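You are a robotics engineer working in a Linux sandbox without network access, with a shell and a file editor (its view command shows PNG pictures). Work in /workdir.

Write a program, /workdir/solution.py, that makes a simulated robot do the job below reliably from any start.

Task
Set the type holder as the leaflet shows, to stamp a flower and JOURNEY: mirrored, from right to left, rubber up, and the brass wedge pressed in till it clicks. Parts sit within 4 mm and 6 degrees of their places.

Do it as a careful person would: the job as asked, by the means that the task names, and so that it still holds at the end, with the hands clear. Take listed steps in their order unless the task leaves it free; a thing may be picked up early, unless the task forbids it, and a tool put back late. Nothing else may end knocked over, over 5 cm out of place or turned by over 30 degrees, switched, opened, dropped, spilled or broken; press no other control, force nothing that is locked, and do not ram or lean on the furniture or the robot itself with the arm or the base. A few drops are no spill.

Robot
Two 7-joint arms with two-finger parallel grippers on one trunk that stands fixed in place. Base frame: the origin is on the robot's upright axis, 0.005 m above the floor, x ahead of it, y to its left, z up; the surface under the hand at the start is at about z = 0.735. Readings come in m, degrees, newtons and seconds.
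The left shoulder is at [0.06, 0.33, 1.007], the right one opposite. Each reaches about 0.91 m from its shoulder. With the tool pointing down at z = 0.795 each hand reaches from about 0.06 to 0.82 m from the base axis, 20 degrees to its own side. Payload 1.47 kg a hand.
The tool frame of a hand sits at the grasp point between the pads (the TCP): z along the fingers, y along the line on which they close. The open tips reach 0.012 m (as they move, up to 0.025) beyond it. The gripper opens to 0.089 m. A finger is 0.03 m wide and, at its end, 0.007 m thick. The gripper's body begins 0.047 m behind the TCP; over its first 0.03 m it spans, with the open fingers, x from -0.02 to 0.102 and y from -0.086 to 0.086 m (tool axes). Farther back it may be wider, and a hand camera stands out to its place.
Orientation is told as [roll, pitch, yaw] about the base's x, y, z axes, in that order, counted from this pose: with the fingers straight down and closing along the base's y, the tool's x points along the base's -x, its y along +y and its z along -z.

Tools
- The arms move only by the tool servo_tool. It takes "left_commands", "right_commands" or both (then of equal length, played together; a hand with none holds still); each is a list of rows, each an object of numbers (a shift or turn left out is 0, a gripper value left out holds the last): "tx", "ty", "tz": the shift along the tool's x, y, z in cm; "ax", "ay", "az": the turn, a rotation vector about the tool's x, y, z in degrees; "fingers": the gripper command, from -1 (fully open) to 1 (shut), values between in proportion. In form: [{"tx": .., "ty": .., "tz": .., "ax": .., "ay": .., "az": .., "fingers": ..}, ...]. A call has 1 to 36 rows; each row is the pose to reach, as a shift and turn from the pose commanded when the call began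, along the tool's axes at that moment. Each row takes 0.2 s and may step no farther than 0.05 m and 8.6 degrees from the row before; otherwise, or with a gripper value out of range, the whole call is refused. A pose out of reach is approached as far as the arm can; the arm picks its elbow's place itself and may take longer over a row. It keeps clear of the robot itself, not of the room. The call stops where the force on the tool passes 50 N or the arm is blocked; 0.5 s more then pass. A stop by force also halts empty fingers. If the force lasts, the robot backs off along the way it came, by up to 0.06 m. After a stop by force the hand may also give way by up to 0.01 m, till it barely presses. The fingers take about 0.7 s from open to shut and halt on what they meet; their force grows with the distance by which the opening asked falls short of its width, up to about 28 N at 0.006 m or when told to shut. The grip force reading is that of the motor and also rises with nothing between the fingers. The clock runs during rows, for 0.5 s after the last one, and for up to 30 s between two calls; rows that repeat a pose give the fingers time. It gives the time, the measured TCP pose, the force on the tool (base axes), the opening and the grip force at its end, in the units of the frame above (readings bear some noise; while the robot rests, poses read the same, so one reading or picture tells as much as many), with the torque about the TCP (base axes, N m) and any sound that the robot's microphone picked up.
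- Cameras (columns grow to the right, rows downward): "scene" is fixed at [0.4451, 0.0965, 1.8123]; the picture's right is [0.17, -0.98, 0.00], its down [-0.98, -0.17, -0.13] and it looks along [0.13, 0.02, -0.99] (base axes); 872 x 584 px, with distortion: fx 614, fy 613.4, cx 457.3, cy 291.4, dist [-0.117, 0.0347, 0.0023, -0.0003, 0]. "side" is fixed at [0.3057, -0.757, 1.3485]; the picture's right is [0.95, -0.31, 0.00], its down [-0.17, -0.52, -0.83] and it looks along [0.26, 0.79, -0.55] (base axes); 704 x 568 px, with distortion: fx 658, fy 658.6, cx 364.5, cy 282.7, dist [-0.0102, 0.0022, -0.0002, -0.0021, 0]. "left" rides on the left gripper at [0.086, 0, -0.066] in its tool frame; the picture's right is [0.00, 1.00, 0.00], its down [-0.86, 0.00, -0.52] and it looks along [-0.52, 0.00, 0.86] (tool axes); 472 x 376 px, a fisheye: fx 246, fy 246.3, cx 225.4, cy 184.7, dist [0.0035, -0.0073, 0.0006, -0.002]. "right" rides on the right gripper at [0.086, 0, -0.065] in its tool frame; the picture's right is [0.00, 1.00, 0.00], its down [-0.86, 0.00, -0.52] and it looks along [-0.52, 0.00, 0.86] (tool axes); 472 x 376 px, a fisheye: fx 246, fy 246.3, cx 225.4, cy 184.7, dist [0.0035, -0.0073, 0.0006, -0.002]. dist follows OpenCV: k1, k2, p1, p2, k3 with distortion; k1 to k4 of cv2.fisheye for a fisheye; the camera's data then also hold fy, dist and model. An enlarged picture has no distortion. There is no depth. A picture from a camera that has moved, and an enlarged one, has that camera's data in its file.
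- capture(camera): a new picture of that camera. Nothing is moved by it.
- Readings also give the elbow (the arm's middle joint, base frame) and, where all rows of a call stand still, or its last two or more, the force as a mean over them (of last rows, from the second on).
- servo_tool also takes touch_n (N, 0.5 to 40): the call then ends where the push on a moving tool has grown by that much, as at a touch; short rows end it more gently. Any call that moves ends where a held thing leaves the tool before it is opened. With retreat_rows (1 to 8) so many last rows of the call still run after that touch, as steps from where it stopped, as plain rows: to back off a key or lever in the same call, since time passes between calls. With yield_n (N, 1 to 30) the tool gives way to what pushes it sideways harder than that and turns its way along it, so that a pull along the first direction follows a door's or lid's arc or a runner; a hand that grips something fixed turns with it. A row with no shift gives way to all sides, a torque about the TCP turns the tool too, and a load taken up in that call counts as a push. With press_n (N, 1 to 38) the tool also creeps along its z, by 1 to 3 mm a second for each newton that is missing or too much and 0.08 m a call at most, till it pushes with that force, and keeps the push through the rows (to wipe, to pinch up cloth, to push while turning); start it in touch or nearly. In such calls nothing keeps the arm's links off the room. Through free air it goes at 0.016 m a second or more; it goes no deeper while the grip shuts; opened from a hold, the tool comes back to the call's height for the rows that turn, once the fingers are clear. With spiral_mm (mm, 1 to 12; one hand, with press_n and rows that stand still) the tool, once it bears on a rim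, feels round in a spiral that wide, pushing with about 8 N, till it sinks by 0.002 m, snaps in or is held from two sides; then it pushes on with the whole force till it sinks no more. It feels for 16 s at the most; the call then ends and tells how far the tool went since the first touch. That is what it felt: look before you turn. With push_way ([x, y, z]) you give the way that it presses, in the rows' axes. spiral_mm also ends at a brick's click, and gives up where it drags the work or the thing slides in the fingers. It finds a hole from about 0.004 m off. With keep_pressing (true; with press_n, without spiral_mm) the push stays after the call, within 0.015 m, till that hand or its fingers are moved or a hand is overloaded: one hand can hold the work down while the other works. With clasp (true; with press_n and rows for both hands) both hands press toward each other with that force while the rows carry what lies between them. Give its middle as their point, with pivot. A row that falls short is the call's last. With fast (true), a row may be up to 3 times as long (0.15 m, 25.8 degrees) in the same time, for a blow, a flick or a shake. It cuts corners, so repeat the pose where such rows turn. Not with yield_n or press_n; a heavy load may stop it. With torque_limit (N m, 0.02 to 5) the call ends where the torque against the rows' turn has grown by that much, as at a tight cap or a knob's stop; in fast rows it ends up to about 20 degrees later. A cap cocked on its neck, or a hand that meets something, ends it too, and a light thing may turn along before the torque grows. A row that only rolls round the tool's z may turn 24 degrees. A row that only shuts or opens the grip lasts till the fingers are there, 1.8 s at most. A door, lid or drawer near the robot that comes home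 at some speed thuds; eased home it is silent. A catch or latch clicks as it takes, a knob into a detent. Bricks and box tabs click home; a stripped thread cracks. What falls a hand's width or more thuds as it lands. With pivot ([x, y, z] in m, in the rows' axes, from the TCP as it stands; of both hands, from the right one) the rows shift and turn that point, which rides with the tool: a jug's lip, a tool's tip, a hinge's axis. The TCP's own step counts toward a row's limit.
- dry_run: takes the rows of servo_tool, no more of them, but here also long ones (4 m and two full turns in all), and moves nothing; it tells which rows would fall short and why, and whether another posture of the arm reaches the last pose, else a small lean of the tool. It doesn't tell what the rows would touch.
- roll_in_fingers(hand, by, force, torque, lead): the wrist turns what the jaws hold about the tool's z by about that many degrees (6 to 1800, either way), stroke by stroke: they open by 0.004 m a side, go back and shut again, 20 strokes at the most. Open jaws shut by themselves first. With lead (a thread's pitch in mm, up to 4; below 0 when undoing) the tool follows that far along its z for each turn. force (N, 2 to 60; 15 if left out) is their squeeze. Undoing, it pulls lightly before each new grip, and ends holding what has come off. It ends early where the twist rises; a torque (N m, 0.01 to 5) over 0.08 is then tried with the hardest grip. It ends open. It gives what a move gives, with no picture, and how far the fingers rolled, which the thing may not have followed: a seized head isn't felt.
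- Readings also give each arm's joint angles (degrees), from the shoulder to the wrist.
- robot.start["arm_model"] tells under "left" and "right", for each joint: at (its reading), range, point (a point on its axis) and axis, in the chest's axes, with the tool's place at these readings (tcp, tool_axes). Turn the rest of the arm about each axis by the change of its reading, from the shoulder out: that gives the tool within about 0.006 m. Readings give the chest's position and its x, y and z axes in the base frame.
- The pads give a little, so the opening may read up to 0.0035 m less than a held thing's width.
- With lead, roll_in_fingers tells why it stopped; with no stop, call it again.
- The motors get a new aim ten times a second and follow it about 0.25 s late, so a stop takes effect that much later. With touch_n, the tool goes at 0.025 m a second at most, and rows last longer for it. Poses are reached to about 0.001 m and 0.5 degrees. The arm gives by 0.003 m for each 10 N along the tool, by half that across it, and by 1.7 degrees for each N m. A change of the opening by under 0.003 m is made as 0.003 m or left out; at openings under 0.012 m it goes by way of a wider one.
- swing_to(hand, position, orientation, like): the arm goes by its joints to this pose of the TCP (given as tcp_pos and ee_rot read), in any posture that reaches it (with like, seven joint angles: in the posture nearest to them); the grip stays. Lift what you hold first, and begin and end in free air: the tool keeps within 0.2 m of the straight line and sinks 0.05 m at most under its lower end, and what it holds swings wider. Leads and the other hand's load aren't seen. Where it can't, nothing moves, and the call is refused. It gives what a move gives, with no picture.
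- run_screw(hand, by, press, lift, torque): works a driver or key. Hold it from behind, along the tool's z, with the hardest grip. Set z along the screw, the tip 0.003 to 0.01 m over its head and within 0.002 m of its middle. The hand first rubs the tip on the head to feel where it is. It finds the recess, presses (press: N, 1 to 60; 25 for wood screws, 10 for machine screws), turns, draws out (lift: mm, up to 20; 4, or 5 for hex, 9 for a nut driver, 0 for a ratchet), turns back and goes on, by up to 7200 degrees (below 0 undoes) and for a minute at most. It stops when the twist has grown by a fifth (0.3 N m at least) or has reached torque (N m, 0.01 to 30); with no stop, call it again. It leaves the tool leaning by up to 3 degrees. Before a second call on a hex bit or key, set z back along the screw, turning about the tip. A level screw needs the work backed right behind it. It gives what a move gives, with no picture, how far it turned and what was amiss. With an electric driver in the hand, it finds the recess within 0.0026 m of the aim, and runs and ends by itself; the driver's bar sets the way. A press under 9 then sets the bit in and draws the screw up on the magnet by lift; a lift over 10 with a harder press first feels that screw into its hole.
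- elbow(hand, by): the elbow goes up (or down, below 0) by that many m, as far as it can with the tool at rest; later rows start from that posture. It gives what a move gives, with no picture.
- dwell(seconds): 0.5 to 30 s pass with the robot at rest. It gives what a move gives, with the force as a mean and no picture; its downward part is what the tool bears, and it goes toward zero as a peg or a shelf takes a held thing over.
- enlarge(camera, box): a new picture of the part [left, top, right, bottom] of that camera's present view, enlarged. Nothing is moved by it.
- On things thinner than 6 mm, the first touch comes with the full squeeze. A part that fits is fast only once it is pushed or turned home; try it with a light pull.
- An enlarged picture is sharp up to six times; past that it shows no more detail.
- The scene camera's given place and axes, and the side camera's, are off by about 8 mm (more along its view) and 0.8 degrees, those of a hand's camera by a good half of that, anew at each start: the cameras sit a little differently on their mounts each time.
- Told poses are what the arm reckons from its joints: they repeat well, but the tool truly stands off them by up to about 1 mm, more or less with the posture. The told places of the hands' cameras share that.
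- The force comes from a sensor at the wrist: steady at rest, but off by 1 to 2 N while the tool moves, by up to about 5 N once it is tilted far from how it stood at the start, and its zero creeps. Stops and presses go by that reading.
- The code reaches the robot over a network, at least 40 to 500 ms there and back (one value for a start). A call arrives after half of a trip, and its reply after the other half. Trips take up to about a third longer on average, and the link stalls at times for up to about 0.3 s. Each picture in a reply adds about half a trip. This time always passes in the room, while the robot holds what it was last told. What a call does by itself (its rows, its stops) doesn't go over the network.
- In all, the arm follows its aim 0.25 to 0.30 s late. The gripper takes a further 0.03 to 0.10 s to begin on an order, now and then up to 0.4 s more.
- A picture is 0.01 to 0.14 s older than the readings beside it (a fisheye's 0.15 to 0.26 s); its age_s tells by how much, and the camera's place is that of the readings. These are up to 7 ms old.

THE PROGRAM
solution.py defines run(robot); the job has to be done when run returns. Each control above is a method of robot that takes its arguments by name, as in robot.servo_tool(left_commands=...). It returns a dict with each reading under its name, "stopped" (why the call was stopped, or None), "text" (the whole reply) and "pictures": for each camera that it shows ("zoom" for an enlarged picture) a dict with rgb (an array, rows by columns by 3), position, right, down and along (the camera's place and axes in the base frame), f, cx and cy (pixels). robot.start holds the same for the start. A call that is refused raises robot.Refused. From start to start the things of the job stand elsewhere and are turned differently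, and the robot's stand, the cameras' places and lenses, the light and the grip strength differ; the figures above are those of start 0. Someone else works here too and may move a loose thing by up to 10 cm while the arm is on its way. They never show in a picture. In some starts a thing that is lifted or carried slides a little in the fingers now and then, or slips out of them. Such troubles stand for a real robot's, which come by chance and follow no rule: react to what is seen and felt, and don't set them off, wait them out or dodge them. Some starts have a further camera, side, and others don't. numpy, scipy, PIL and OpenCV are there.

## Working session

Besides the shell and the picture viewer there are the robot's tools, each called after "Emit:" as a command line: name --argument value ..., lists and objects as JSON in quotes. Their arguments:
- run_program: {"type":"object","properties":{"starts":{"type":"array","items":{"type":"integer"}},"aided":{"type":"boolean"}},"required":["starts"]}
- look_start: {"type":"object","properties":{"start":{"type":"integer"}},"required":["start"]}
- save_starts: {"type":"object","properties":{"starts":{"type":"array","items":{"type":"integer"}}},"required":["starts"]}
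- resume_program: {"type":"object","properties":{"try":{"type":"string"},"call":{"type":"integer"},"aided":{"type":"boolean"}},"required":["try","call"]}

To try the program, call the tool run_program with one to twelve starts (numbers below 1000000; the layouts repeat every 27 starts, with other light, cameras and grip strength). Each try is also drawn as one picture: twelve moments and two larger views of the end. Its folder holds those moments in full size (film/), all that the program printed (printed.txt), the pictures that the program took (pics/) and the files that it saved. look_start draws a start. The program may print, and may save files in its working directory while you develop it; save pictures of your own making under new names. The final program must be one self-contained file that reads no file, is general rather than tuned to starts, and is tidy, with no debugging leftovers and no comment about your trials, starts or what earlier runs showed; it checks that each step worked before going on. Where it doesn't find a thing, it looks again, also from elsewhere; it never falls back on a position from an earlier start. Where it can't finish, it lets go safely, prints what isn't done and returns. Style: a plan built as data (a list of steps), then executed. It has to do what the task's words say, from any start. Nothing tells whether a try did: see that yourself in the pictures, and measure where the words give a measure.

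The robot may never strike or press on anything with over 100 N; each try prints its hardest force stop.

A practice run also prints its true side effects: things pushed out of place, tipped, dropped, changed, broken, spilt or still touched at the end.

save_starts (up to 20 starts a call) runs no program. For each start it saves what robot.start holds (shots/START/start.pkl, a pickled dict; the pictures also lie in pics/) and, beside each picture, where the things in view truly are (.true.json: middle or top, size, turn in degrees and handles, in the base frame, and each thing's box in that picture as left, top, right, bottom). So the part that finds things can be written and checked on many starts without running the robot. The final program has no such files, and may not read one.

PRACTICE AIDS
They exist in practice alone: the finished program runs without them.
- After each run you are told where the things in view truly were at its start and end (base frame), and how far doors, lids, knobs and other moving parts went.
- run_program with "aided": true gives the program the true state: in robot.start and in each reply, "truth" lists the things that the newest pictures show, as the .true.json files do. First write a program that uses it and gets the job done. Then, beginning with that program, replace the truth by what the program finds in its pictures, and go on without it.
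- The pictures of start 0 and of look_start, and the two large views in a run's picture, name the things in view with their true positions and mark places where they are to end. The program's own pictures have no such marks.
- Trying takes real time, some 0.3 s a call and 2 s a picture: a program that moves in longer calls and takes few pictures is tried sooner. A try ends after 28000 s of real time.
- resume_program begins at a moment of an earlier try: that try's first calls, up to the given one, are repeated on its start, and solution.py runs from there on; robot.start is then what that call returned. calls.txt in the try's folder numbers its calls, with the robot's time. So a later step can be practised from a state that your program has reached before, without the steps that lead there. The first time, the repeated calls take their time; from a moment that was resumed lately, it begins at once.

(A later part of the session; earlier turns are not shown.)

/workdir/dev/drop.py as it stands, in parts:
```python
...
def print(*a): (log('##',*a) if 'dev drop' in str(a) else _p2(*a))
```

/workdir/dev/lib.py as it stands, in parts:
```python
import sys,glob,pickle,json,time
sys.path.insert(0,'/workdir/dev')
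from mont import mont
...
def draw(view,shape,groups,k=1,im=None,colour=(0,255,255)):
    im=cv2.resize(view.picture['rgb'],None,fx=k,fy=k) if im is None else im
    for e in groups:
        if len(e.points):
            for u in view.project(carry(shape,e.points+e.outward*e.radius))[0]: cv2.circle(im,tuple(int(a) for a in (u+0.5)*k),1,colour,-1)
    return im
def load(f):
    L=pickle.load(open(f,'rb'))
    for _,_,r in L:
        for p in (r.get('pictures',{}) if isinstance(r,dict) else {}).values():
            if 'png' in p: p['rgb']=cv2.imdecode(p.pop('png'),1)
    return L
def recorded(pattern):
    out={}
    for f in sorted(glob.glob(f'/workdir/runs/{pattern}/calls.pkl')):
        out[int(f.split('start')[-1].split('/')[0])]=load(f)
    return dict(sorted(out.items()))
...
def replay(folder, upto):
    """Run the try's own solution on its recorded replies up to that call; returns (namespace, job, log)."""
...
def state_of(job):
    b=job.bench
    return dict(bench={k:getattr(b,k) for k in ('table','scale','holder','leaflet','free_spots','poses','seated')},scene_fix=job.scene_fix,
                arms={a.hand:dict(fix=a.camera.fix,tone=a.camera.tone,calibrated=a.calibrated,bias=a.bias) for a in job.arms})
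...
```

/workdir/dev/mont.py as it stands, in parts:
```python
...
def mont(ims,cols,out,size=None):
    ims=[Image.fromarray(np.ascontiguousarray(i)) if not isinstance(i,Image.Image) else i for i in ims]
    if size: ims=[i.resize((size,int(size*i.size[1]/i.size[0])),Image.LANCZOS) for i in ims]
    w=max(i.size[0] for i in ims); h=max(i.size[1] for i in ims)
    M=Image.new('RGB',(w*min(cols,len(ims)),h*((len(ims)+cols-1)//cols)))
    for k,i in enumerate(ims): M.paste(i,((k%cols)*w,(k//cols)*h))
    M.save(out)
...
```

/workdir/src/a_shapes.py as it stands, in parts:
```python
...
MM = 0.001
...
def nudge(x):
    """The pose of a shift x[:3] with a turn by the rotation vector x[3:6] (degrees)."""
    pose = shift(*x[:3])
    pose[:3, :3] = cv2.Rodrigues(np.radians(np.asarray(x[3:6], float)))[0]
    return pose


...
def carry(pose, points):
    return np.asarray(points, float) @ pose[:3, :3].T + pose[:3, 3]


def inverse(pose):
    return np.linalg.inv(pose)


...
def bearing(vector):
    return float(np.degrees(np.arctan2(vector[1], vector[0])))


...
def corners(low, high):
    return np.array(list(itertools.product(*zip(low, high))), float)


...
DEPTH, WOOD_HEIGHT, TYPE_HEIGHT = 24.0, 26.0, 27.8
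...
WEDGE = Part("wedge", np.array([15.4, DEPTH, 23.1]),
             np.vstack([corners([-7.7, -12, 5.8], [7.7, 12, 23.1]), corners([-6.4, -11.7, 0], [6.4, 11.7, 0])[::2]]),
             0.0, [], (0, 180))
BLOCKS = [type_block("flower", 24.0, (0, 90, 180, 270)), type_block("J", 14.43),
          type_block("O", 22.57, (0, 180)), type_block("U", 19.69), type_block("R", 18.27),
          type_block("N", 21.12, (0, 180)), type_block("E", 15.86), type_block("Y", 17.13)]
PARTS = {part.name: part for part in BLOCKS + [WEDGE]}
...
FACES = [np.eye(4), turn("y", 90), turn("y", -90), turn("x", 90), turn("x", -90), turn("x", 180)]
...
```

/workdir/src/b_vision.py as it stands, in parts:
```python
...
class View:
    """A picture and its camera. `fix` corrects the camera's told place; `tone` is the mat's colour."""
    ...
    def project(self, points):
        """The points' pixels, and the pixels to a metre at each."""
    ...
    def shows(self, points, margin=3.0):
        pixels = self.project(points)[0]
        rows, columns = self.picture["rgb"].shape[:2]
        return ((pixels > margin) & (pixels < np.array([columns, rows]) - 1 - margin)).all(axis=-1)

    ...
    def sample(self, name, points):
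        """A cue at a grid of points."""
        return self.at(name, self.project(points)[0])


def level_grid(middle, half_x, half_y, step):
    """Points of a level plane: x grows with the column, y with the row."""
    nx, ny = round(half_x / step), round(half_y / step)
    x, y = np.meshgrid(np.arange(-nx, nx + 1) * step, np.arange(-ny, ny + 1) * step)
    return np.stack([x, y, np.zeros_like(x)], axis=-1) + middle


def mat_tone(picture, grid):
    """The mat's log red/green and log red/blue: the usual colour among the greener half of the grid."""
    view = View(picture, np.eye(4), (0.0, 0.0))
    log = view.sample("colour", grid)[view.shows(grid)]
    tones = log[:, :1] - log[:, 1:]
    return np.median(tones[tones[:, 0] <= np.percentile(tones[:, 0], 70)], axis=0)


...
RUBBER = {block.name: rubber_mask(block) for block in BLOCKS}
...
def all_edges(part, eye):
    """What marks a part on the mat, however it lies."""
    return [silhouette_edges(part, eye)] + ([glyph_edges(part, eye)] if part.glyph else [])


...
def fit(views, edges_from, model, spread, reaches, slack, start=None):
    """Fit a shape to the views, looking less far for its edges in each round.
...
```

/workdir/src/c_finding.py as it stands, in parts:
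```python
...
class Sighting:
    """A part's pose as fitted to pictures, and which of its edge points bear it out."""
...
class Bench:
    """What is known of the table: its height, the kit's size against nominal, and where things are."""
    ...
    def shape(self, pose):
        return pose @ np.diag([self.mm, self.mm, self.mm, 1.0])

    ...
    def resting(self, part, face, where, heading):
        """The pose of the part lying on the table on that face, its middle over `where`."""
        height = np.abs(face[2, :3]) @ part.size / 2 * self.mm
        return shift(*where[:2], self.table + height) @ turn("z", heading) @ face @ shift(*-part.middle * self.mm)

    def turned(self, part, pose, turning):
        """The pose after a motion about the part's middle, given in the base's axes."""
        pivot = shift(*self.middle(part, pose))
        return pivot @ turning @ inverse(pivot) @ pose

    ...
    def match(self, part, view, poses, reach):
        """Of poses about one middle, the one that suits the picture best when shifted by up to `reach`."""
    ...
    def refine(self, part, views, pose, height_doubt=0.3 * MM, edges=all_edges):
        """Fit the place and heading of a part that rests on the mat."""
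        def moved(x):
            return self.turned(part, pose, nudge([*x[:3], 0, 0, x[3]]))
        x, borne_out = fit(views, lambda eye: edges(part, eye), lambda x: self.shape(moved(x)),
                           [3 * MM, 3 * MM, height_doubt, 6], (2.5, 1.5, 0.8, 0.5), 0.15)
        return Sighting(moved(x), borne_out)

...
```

```bash
cd /workdir && sed -n '48,62p' runs/019_start57/calls.txt; echo; sed -n '225,440p' runs/019_start41/calls.txt | awk '{printf "%s:%s:%s ", $1,$2,substr($4,1,3)}'; echo; ls runs/019_start41/pics | grep png | tr '\n' ' '
```

```text
48 67.4 s dwell
49 67.5 s enlarge
50 69.0 s servo_tool
51 70.1 s dwell
52 70.2 s enlarge
53 73.8 s swing_to
54 73.8 s capture
55 74.0 s enlarge
56 74.2 s capture
57 74.6 s enlarge
58 74.7 s enlarge
59 74.8 s enlarge
60 74.9 s enlarge
61 75.1 s enlarge
62 75.2 s enlarge

225:358.3:ser 226:359.6:ser 227:361.2:ser 228:364.9:ser 229:366.1:dwe 230:366.3:enl 231:367.5:ser 232:369.6:ser 233:372.6:ser 234:374.4:ser 235:376.3:ser 236:377.4:ser 237:379.0:ser 238:380.3:dwe 239:380.5:enl 240:382.7:ser 241:385.2:swi 242:385.4:cap 243:385.9:enl 244:390.8:ser 245:392.1:dwe 246:392.3:enl 247:393.3:ser 248:395.0:ser 249:397.1:ser 250:398.7:ser 251:400.3:ser 252:401.4:ser 253:403.5:ser 254:405.7:swi 255:406.0:cap 256:406.5:enl 257:411.5:ser 258:412.8:ser 259:414.1:dwe 260:414.3:enl 261:417.7:ser 262:419.0:dwe 263:419.2:enl 264:422.6:ser 265:423.9:dwe 266:424.1:enl 267:427.1:ser 268:429.8:swi 269:430.1:enl 270:435.0:ser 271:437.0:ser 272:438.2:dwe 273:438.5:enl 274:439.6:ser 275:440.5:ser 276:442.6:ser 277:443.9:ser 278:445.6:ser 279:446.7:ser 280:448.8:ser 281:452.1:swi 282:452.3:cap 283:452.8:enl 284:458.6:ser 285:459.8:dwe 286:460.0:enl 287:463.5:ser 288:464.7:dwe 289:464.9:enl 290:469.1:ser 291:470.4:dwe 292:470.6:enl 293:473.8:ser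 294:476.7:swi 295:477.0:enl 296:481.9:ser 297:484.3:ser 298:485.5:dwe 299:485.7:enl 300:486.9:ser 301:487.9:ser 302:490.0:ser 303:491.1:ser 304:493.1:ser 305:494.0:ser 306:495.2:ser 307:497.1:ser 308:500.6:swi 309:500.9:cap 310:501.4:enl 311:507.3:ser 312:510.0:ser 313:511.2:dwe 314:511.4:enl 315:515.1:ser 316:516.4:dwe 317:516.6:enl 318:520.0:ser 319:521.2:dwe 320:521.5:enl 321:524.9:ser 322:526.1:dwe 323:526.3:enl 324:529.3:ser 325:533.3:swi 326:533.5:enl 327:538.6:ser 328:540.5:ser 329:541.8:dwe 330:542.0:enl 331:543.4:ser 332:544.3:ser 333:546.4:ser 334:547.6:ser 335:549.1:ser 336:553.0:ser 337:553.7:ser 338:554.6:ser 339:557.2:ser 340:561.8:swi 341:562.0:cap 342:562.5:enl 343:567.5:ser 344:570.2:ser 345:571.4:dwe 346:571.7:enl 347:575.1:ser 348:576.3:dwe 349:576.5:enl 350:579.8:ser 351:581.0:dwe 352:581.3:enl 353:584.7:ser 354:585.9:dwe 355:586.1:enl 356:588.9:ser 357:592.5:swi 358:592.7:enl 359:597.0:ser 360:598.2:dwe 361:598.5:enl 362:599.5:ser 363:601.2:ser 364:603.3:ser 365:604.5:ser 366:606.0:ser 367:610.2:ser 368:612.5:ser 369:616.4:ser 370:617.6:ser 371:619.1:ser 372:621.7:ser 373:625.1:swi 374:625.3:cap 375:625.8:enl 376:629.7:ser 377:630.9:dwe 378:631.1:enl 379:634.3:ser 380:635.6:dwe 381:635.8:enl 382:639.0:ser 383:640.3:dwe 384:640.5:enl 385:644.0:ser 386:645.2:dwe 387:645.4:enl 388:648.3:ser 389:653.7:swi 390:654.1:enl 391:659.4:ser 392:660.6:dwe 393:660.9:enl 394:661.9:ser 395:662.8:ser 396:665.7:ser 397:666.9:ser 398:668.4:ser 399:671.5:ser 400:673.8:ser 401:677.1:ser 402:678.2:ser 403:679.8:ser 404:682.4:ser 405:686.5:swi 406:686.8:cap 407:687.3:enl 408:687.7:enl 409:691.7:ser 410:692.9:dwe 411:693.1:enl 412:694.2:ser 413:695.1:ser 414:697.2:ser 415:698.4:ser 416:699.9:ser 417:703.1:ser 418:704.3:dwe 419:704.5:enl 420:705.7:ser 421:707.9:ser 422:710.8:ser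 423:712.5:ser 424:714.6:ser 425:715.8:ser 426:717.3:ser 427:718.5:dwe 428:718.8:enl 429:721.0:ser 430:724.2:swi 431:724.4:cap 432:724.9:enl 433:730.2:ser 434:731.4:dwe 435:731.6:enl 436:732.7:ser 437:734.5:ser 438:736.7:ser 439:737.9:ser 440:739.5:ser 
000_left.png 000_right.png 000_scene.png 000_side.png 004_scene.png 007_zoom.png 011_zoom.png 015_zoom.png 018_zoom.png 022_zoom.png 026_zoom.png 029_zoom.png 033_zoom.png 039_zoom.png 043_zoom.png 046_zoom.png 050_zoom.png 054_zoom.png 057_zoom.png 061_zoom.png 065_zoom.png 068_scene.png 069_zoom.png 070_scene.png 071_zoom.png 072_zoom.png 073_zoom.png 074_zoom.png 075_zoom.png 076_zoom.png 080_zoom.png 090_zoom.png 101_zoom.png 104_scene.png 105_zoom.png 108_zoom.png 119_zoom.png 130_zoom.png 133_scene.png 134_zoom.png 137_zoom.png 153_scene.png 154_zoom.png 155_zoom.png 158_zoom.png 167_zoom.png 177_zoom.png 181_scene.png 182_zoom.png 185_zoom.png 194_zoom.png 204_zoom.png 207_scene.png 208_zoom.png 211_zoom.png 225_scene.png 226_zoom.png 227_zoom.png 230_zoom.png 239_zoom.png 248_zoom.png 252_scene.png 253_zoom.png 256_zoom.png 265_zoom.png 274_zoom.png 277_scene.png 278_zoom.png 281_zoom.png 291_scene.png 292_zoom.png 296_zoom.png 299_zoom.png 302_zoom.png 306_zoom.png 310_zoom.png 319_scene.png 320_zoom.png 323_zoom.png 326_zoom.png 329_zoom.png 333_zoom.png 337_zoom.png 347_scene.png 348_zoom.png 352_zoom.png 355_zoom.png 358_zoom.png 361_zoom.png 365_zoom.png 369_zoom.png 381_scene.png 382_zoom.png 386_zoom.png 389_zoom.png 392_zoom.png 395_zoom.png 399_zoom.png 402_zoom.png 416_scene.png 417_zoom.png 420_zoom.png 423_zoom.png 426_zoom.png 429_zoom.png 432_zoom.png 436_zoom.png 449_scene.png 450_zoom.png 451_zoom.png 454_zoom.png 462_zoom.png 471_zoom.png 475_scene.png 476_zoom.png 479_zoom.png 487_zoom.png 496_zoom.png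 500_scene.png 504_zoom.png 507_zoom.png 510_zoom.png 513_zoom.png 516_zoom.png 519_zoom.png 534_scene.png 535_zoom.png 539_zoom.png 542_zoom.png 545_zoom.png 548_zoom.png 551_zoom.png 554_zoom.png 563_zoom.png 571_zoom.png 590_zoom.png 
```

```bash
cd /workdir && cat dev/mont.py; python3 - <<'E'
import cv2,glob,numpy as np
fs=[f for f in sorted(glob.glob('runs/019_start41/pics/*_zoom.png')) if 278<int(f.split('/')[-1][:3])<463]
ims=[]
for f in fs:
    im=cv2.imread(f); s=200/max(im.shape[:2]); im=cv2.resize(im,None,fx=s,fy=s,interpolation=cv2.INTER_AREA)
    c=np.zeros((200,200,3),np.uint8); c[:im.shape[0],:im.shape[1]]=im[:200,:200]; cv2.putText(c,f.split('/')[-1][:3],(2,14),0,0.5,(0,255,255),1); ims.append(c)
while len(ims)%8: ims.append(np.zeros((200,200,3),np.uint8))
cv2.imwrite('my/s41.png',np.vstack([np.hstack(ims[i:i+8]) for i in range(0,len(ims),8)]))
E
```

```text
import sys,pickle,numpy as np
from PIL import Image
def mont(ims,cols,out,size=None):
    ims=[Image.fromarray(np.ascontiguousarray(i)) if not isinstance(i,Image.Image) else i for i in ims]
    if size: ims=[i.resize((size,int(size*i.size[1]/i.size[0])),Image.LANCZOS) for i in ims]
    w=max(i.size[0] for i in ims); h=max(i.size[1] for i in ims)
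    M=Image.new('RGB',(w*min(cols,len(ims)),h*((len(ims)+cols-1)//cols)))
    for k,i in enumerate(ims): M.paste(i,((k%cols)*w,(k//cols)*h))
    M.save(out)
if __name__=='__main__':
    L=pickle.load(open(sys.argv[1],'rb'))
    mont([l[2]['rgb'] for l in L],4,'my/m.png')
```

View /workdir/my/s41.png

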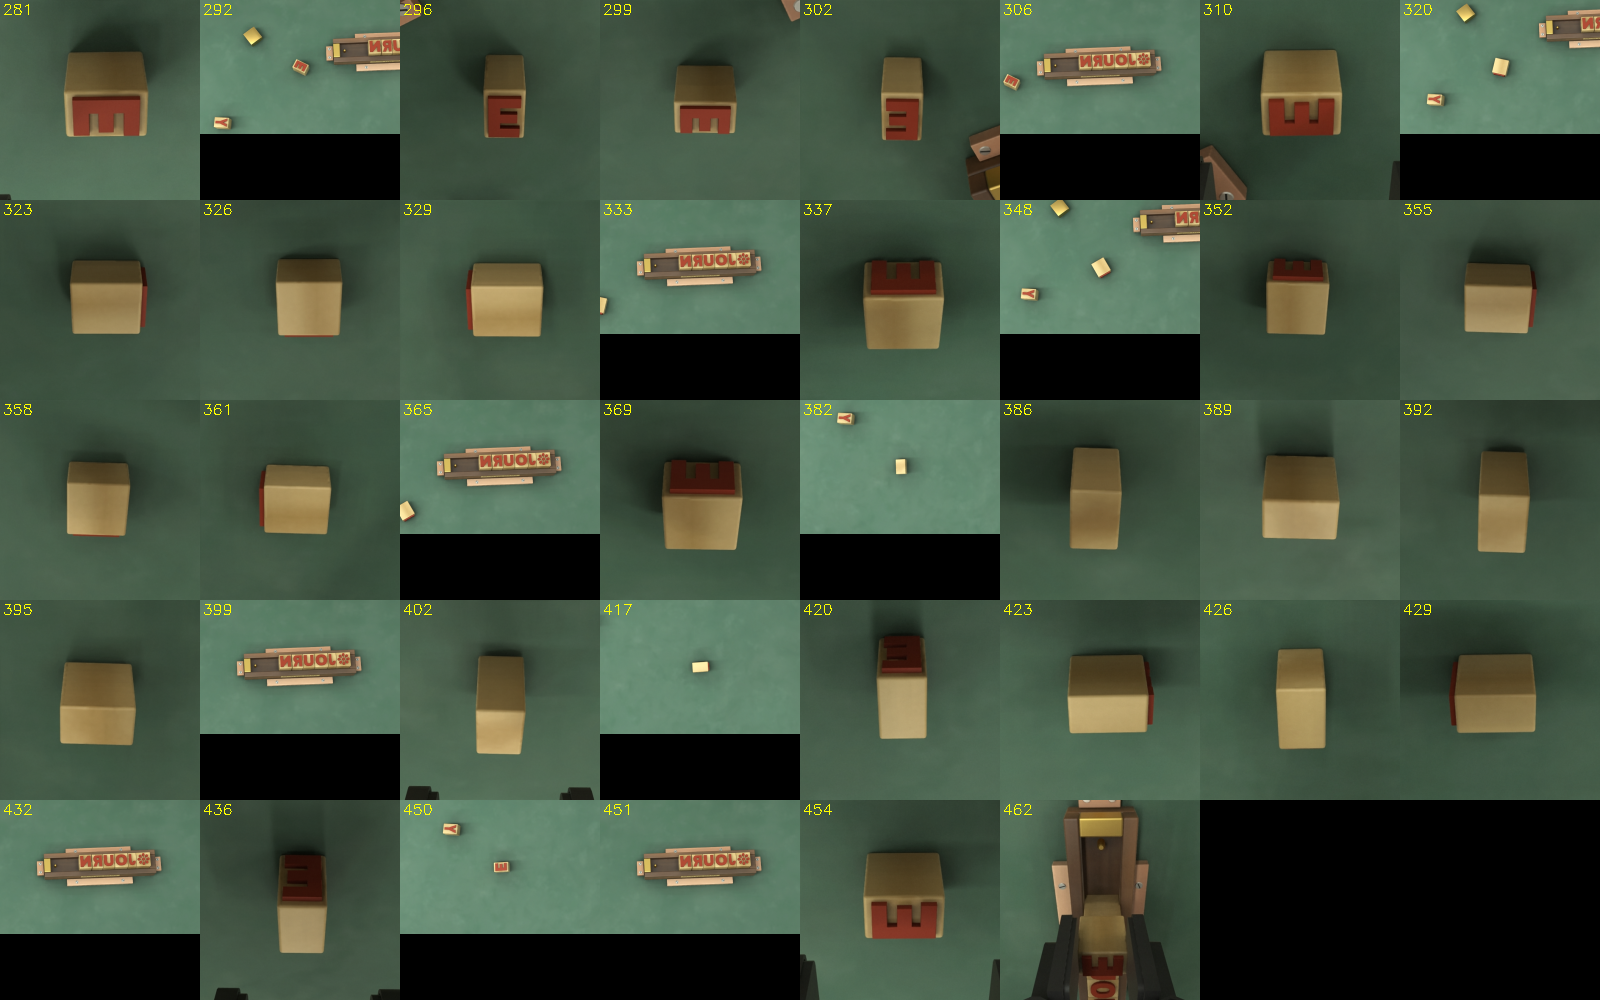

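```bash
cd /workdir && for f in runs/0*/log.txt; do s=$(grep -E "##.*slipped" $f | sed -E 's/\[([0-9]+)\] ## (set the )?([a-zA-Z]+).*(left|right) hand/\1:\3/' | tr '\n' ' '); n=$(grep -c " grip " $f); [ -n "$s" ] && echo "$f grips=$n $s"; done; cat runs/0*/log.txt | grep -c " grip "
cat > dev/survey_check.py <<'E'
import sys; sys.path.insert(0,'/workdir/dev')
from lib import *
def first_survey(folder):
    L=load(folder+'/calls.pkl')
    caps=[i for i,l in enumerate(L) if l[0]=='capture']
    i=caps[2]; j=i+1
    while L[j][0]=='enlarge': j+=1
    ns,job,L=replay(folder.split('/')[-1],i)
    st=state_of(job)
    T=L[i][2].get('truth'); T=T['things'] if isinstance(T,dict) else T
    return dict(st=st,before=L[caps[1]][2]['pictures']['scene'],scene=L[i][2]['pictures']['scene'],zooms=[L[k][2]['pictures']['zoom'] for k in range(i+1,j)],truth=T)
if __name__=='__main__':
    D={}
    for folder in sorted(glob.glob('/workdir/runs/01[4-8]_*')+glob.glob('/workdir/runs/02*_*')):
        try: D[folder.split('/')[-1]]=first_survey(folder)
        except Exception as e: print(folder,repr(e)[:80])
    pickle.dump(D,open('/workdir/dev/surveys.pkl','wb')); print(len(D))
E
python3 dev/survey_check.py
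```

```text
runs/016_start12/log.txt grips=35 173:J 301:O 455:U 658:N 
runs/016_start14/log.txt grips=35 98:flower 178:flower 827:wedge 859:wedge 
runs/016_start15/log.txt grips=41 144:J 199:J 510:U 712:N 738:N 822:E 1109:wedge 
runs/017_start13/log.txt grips=35 197:J 496:R 726:E 
runs/017_start16/log.txt grips=34 162:J 415:U 641:E 
runs/017_start17/log.txt grips=28 546:E 617:Y 
runs/018_start28/log.txt grips=12 95:J 
runs/018_start30/log.txt grips=15 282:Y 369:wedge 
runs/018_start32/log.txt grips=13 204:R 
runs/018_start37/log.txt grips=12 303:wedge 
runs/020_start41/log.txt grips=14 340:wedge 
638
/workdir/runs/014_start0 AttributeError("'Bench' object has no attribute 'seated'")
/workdir/runs/014_start10 IndexError('list index out of range')
/workdir/runs/014_start11 AttributeError("'Bench' object has no attribute 'seated'")
/workdir/runs/014_start5 AttributeError("'Bench' object has no attribute 'seated'")
/workdir/runs/014_start6 AttributeError("'Bench' object has no attribute 'seated'")
/workdir/runs/014_start7 AttributeError("'Bench' object has no attribute 'seated'")
/workdir/runs/014_start8 AttributeError("'Bench' object has no attribute 'seated'")
/workdir/runs/014_start9 AttributeError("'Bench' object has no attribute 'seated'")
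/workdir/runs/015_start10 FileNotFoundError(2, 'No such file or directory')
/workdir/runs/015_start8 FileNotFoundError(2, 'No such file or directory')
/workdir/runs/016_start12 FileNotFoundError(2, 'No such file or directory')
/workdir/runs/016_start14 FileNotFoundError(2, 'No such file or directory')
/workdir/runs/016_start15 FileNotFoundError(2, 'No such file or directory')
/workdir/runs/016_start8 FileNotFoundError(2, 'No such file or directory')
/workdir/runs/017_start13 FileNotFoundError(2, 'No such file or directory')
/workdir/runs/017_start16 FileNotFoundError(2, 'No such file or directory')
/workdir/runs/017_start17 FileNotFoundError(2, 'No such file or directory')
/workdir/runs/017_start18 FileNotFoundError(2, 'No such file or directory')
/workdir/runs/017_start19 FileNotFoundError(2, 'No such file or directory')
/workdir/runs/017_start35 FileNotFoundError(2, 'No such file or directory')
14
```

```bash
cd /workdir && cat > dev/survey2.py <<'E'
import sys; sys.path.insert(0,'/workdir/dev')
from lib import *
import lib
D=pickle.load(open('/workdir/dev/surveys.pkl','rb'))
def key(n): return 'flower' if 'flower' in n else 'wedge' if 'wedge' in n else n[7].upper() if n.startswith('letter') else n
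ims=[]
for name,d in D.items():
    b=Bench(**d['st']['bench']); fix=d['st']['scene_fix']
    tone=mat_tone(d['scene'],level_grid([0.55,0,b.table],0.2,0.35,0.004))
    zs=[View(z,fix,tone) for z in d['zooms']]
    row=[]
    for t in d['truth']:
        k=key(t['name'])
        if k not in PARTS: continue
        part=PARTS[k]; spot=np.array([*t['centre'][:2],b.table+0.014])
        around=spot+corners([-0.03,-0.03,0],[0.03,0.03,0])
        v=next((z for z in zs if z.shows(around).all()),None)
        if v is None: row.append(k+':none'); continue
        best=[]
        for face in FACES[:1] if part.glyph else FACES:
            score,pose=b.match(part,v,[b.resting(part,face,spot,w) for w in range(0,360,10)],0.01)
            s=b.refine(part,[v],pose,1.5*MM); best.append((score+s.share,score,s.share,s))
        _,score,share,s=max(best,key=lambda e:e[0])
        row.append(f'{k[:2]}:{score*100:.0f}/{share*100:.0f}')
        if name=='020_start57' and k in('U','wedge','N'):
            sh=b.shape(s.pose); im=draw(v,sh,all_edges(part,carry(inverse(sh),v.eye)),k=4)
            c=(v.project(spot)[0]*4).astype(int); ims.append(im[max(c[1]-250,0):c[1]+250,max(c[0]-250,0):c[0]+250])
    print(name,' '.join(row))
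mont(ims,3,'/workdir/my/sv.png')
E
python3 dev/survey2.py
```

```text
018_start27 fl:96/89 J:97/97 O:97/95 U:97/96 R:97/94 N:98/95 E:97/100 Y:96/87 we:95/97
018_start28 fl:95/94 J:97/80 O:97/76 U:97/82 R:96/90 N:97/88 E:97/93 Y:96/88 we:94/75
018_start29 fl:97/99 J:98/93 O:98/98 U:97/95 R:98/100 N:97/96 E:97/99 Y:96/96 we:94/100
018_start30 fl:97/93 J:97/100 O:98/93 U:98/83 R:98/90 N:98/88 E:97/86 Y:97/90 we:95/77
018_start31 fl:95/100 J:97/100 O:97/100 U:98/100 R:97/100 N:98/98 E:98/100 Y:97/100 we:94/95
018_start32 fl:96/99 J:97/100 O:98/99 U:97/100 R:93/100 N:98/100 E:97/100 Y:97/100 we:90/62
018_start33 fl:95/100 J:96/99 O:98/100 U:97/99 R:97/100 N:98/100 E:97/100 Y:97/98 we:95/96
018_start34 fl:94/79 J:97/82 O:98/86 U:98/71 R:97/90 N:97/83 E:97/87 Y:97/77 we:95/79
018_start36 fl:94/85 J:96/90 O:97/88 U:97/95 R:97/90 N:97/90 E:97/96 Y:97/78 we:94/78
018_start37 fl:97/81 J:97/75 O:98/87 U:98/74 R:97/83 N:96/73 E:97/86 Y:96/82 we:94/71
018_start38 fl:97/93 J:97/92 O:96/71 U:96/87 R:97/78 N:96/86 E:98/93 Y:97/86 we:97/76
018_start39 fl:97/92 J:97/80 O:97/80 U:97/72 R:98/85 N:98/87 E:97/88 Y:97/100 we:96/71
020_start41 fl:95/95 J:96/99 O:97/95 U:98/95 R:98/96 N:98/82 E:98/93 Y:96/100 we:96/74
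020_start57 fl:97/90 J:96/84 O:98/85 U:98/69 R:97/87 N:97/76 E:98/87 Y:97/83 we:94/75
```

View /workdir/my/sv.png

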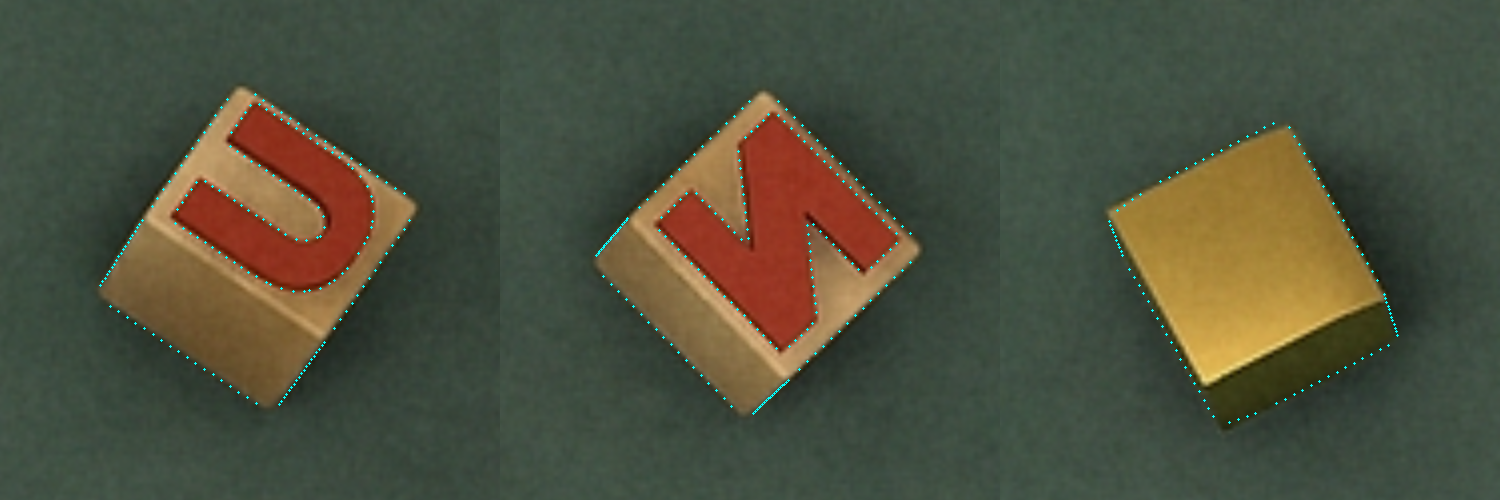

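```bash
cd /workdir && cat > dev/survey3.py <<'E'
import sys; sys.path.insert(0,'/workdir/dev')
from lib import *
D=pickle.load(open('/workdir/dev/surveys.pkl','rb'))
def key(n): return 'flower' if 'flower' in n else 'wedge' if 'wedge' in n else n[7].upper() if n.startswith('letter') else n
def refine(b,part,v,pose,slack):
    moved=lambda x:b.turned(part,pose,nudge([*x[:3],0,0,x[3]]))
    x,bo=fit([v],lambda eye:all_edges(part,eye),lambda x:b.shape(moved(x)),[3*MM,3*MM,1.5*MM,6],(2.5,1.5,0.8,0.5),slack)
    return Sighting(moved(x),bo).share
R=[]
for name,d in D.items():
    b=Bench(**d['st']['bench']); fix=d['st']['scene_fix']
    tone=mat_tone(d['scene'],level_grid([0.55,0,b.table],0.2,0.35,0.004))
    zs=[View(z,fix,tone) for z in d['zooms']]
    for t in d['truth']:
        k=key(t['name'])
        if k not in PARTS: continue
        spot=np.array([*t['centre'][:2],b.table+0.014])
        v=next((z for z in zs if z.shows(spot+corners([-0.03,-0.03,0],[0.03,0.03,0])).all()),None)
        for part in PARTS.values():
            for fi,face in enumerate(FACES):
                if fi and not (k=='wedge' or part is WEDGE): continue
                score,pose=b.match(part,v,[b.resting(part,face,spot,w) for w in range(0,360,10)],0.01)
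                if score>0.65: R.append((name,k,part.name,fi,score,[refine(b,part,v,pose,s) for s in (0.15,0.2,0.25)]))
pickle.dump(R,open('/workdir/dev/survey_R.pkl','wb'))
for j in range(3):
    tr=np.array([[r[4],r[5][j]] for r in R if r[1]==r[2]!='wedge'])
    fa=sorted([r for r in R if r[1]!=r[2] and r[2]!='wedge' and r[3]==0],key=lambda r:-r[5][j])
    print(j,'true share min',np.sort(tr[:,1])[:4],'sum min',tr.sum(1).min(),'false',[(r[1],r[2],round(r[4],2),round(float(r[5][j]),2)) for r in fa[:5]], 'false sum max',max(r[4]+r[5][j] for r in fa))
    print('  wedge spot',[(round(float(max(r[4]+r[5][j] for r in R if r[0]==n and r[1]=='wedge'==r[2])),2),round(float(max(r[4]+r[5][j] for r in R if r[0]==n and r[1]=='wedge'!=r[2])),2)) for n in D])
    print('  wedge on blocks',max(r[4]+r[5][j] for r in R if r[2]=='wedge'!=r[1]))
E
time python3 dev/survey3.py
```

```text
0 true share min [0.6947 0.7051 0.7105 0.7158] sum min 1.6681633117871408 false [('R', 'U', 0.92, 0.69), ('E', 'R', 0.94, 0.69), ('E', 'Y', 0.91, 0.67), ('R', 'U', 0.93, 0.66), ('R', 'E', 0.92, 0.66)] false sum max 1.63671122560847
  wedge spot [(1.92, 1.76), (1.69, 1.8), (1.94, 1.76), (1.73, 1.79), (1.89, 1.59), (1.52, 1.45), (1.9, 1.79), (1.74, 1.84), (1.72, 1.55), (1.65, 1.74), (1.73, 1.8), (1.67, 1.86), (1.7, 1.78), (1.69, 1.81)]
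  wedge on blocks 1.6904056270917258
1 true share min [0.7051 0.7316 0.7421 0.7824] sum min 1.6681633117871408 false [('R', 'U', 0.93, 0.75), ('E', 'R', 0.93, 0.74), ('E', 'R', 0.94, 0.72), ('E', 'Y', 0.91, 0.7), ('R', 'U', 0.92, 0.7)] false sum max 1.6739267368065684
  wedge spot [(1.92, 1.76), (1.7, 1.82), (1.94, 1.79), (1.73, 1.79), (1.91, 1.78), (1.51, 1.47), (1.91, 1.79), (1.74, 1.85), (1.73, 1.56), (1.72, 1.74), (1.73, 1.85), (1.68, 1.9), (1.74, 1.84), (1.71, 1.81)]
  wedge on blocks 1.7147186994552612
2 true share min [0.7436 0.8105 0.8289 0.8701] sum min 1.7066248502486792 false [('R', 'U', 0.93, 0.81), ('R', 'U', 0.92, 0.79), ('R', 'U', 0.93, 0.77), ('E', 'R', 0.94, 0.77), ('R', 'U', 0.93, 0.76)] false sum max 1.7379873953367535
  wedge spot [(1.95, 1.77), (1.72, 1.88), (1.94, 1.8), (1.74, 1.8), (1.94, 1.81), (1.64, 1.55), (1.95, 1.8), (1.74, 1.95), (1.74, 1.59), (1.83, 1.81), (1.73, 1.92), (1.76, 1.93), (1.75, 1.91), (1.86, 1.9)]
  wedge on blocks 1.7260823358188975
real	1m46.712s
user	1m46.583s
sys	0m0.312s
```

```bash
cd /workdir && cat > dev/survey4.py <<'E'
import sys; sys.path.insert(0,'/workdir/dev')
from lib import *
D=pickle.load(open('/workdir/dev/surveys.pkl','rb'))
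def key(n): return 'flower' if 'flower' in n else 'wedge' if 'wedge' in n else n[7].upper() if n.startswith('letter') else n
def likeness(self, part, view, pose):
    grid = level_grid([0, 0, TYPE_HEIGHT - 1], part.size[0] / 2 - 1, DEPTH / 2 - 1, 0.5)
    index = np.round(grid * 10 + 150).astype(int)
    return np.corrcoef(view.sample("red", carry(self.shape(pose), grid)).ravel(), RUBBER[part.name][index[..., 1], index[..., 0]].ravel())[0, 1]
R=[]
for name,d in D.items():
    b=Bench(**d['st']['bench']); fix=d['st']['scene_fix']
    tone=mat_tone(d['scene'],level_grid([0.55,0,b.table],0.2,0.35,0.004))
    zs=[View(z,fix,tone) for z in d['zooms']]
    for t in d['truth']:
        k=key(t['name'])
        if k not in PARTS: continue
        spot=np.array([*t['centre'][:2],b.table+0.014])
        v=next((z for z in zs if z.shows(spot+corners([-0.03,-0.03,0],[0.03,0.03,0])).all()),None)
        for part in BLOCKS:
            score,pose=b.match(part,v,[b.resting(part,FACES[0],spot,w) for w in range(0,360,10)],0.01)
            s=b.refine(part,[v],pose,1.5*MM)
            R.append((name,k,part.name,score,s.share,likeness(b,part,v,s.pose)))
            if k==part.name and 180 not in part.alike:
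                h=bearing(pose[:3,0])
                sc2,p2=b.match(part,v,[b.resting(part,FACES[0],spot,h+w) for w in range(40,330,10)],0.01)
                R.append((name,k,'turned',score-sc2,0,likeness(b,part,v,b.refine(part,[v],p2,1.5*MM).pose)))
print('true',[(r[1],round(float(r[5]),2)) for r in sorted([r for r in R if r[1]==r[2]],key=lambda r:r[5])[:8]])
print('false',[(r[1],r[2],round(float(r[5]),2)) for r in sorted([r for r in R if r[1]!=r[2]],key=lambda r:-r[5])[:12]])
print('turn margin',[(r[1],round(float(r[3]),3)) for r in sorted([r for r in R if r[2]=='turned'],key=lambda r:r[3])[:8]])
E
time python3 dev/survey4.py
```

```text
true [('flower', 0.87), ('flower', 0.88), ('flower', 0.89), ('E', 0.89), ('E', 0.89), ('flower', 0.89), ('flower', 0.89), ('flower', 0.9)]
false [('U', 'J', 0.74), ('U', 'J', 0.7), ('U', 'O', 0.7), ('U', 'O', 0.7), ('U', 'O', 0.7), ('U', 'O', 0.7), ('U', 'J', 0.69), ('U', 'O', 0.69), ('U', 'O', 0.69), ('U', 'J', 0.69), ('U', 'O', 0.68), ('U', 'O', 0.68)]
turn margin [('E', 0.025), ('E', 0.026), ('E', 0.026), ('R', 0.031), ('E', 0.031), ('E', 0.032), ('R', 0.032), ('E', 0.033)]
real	0m30.022s
user	0m29.933s
sys	0m0.280s
```

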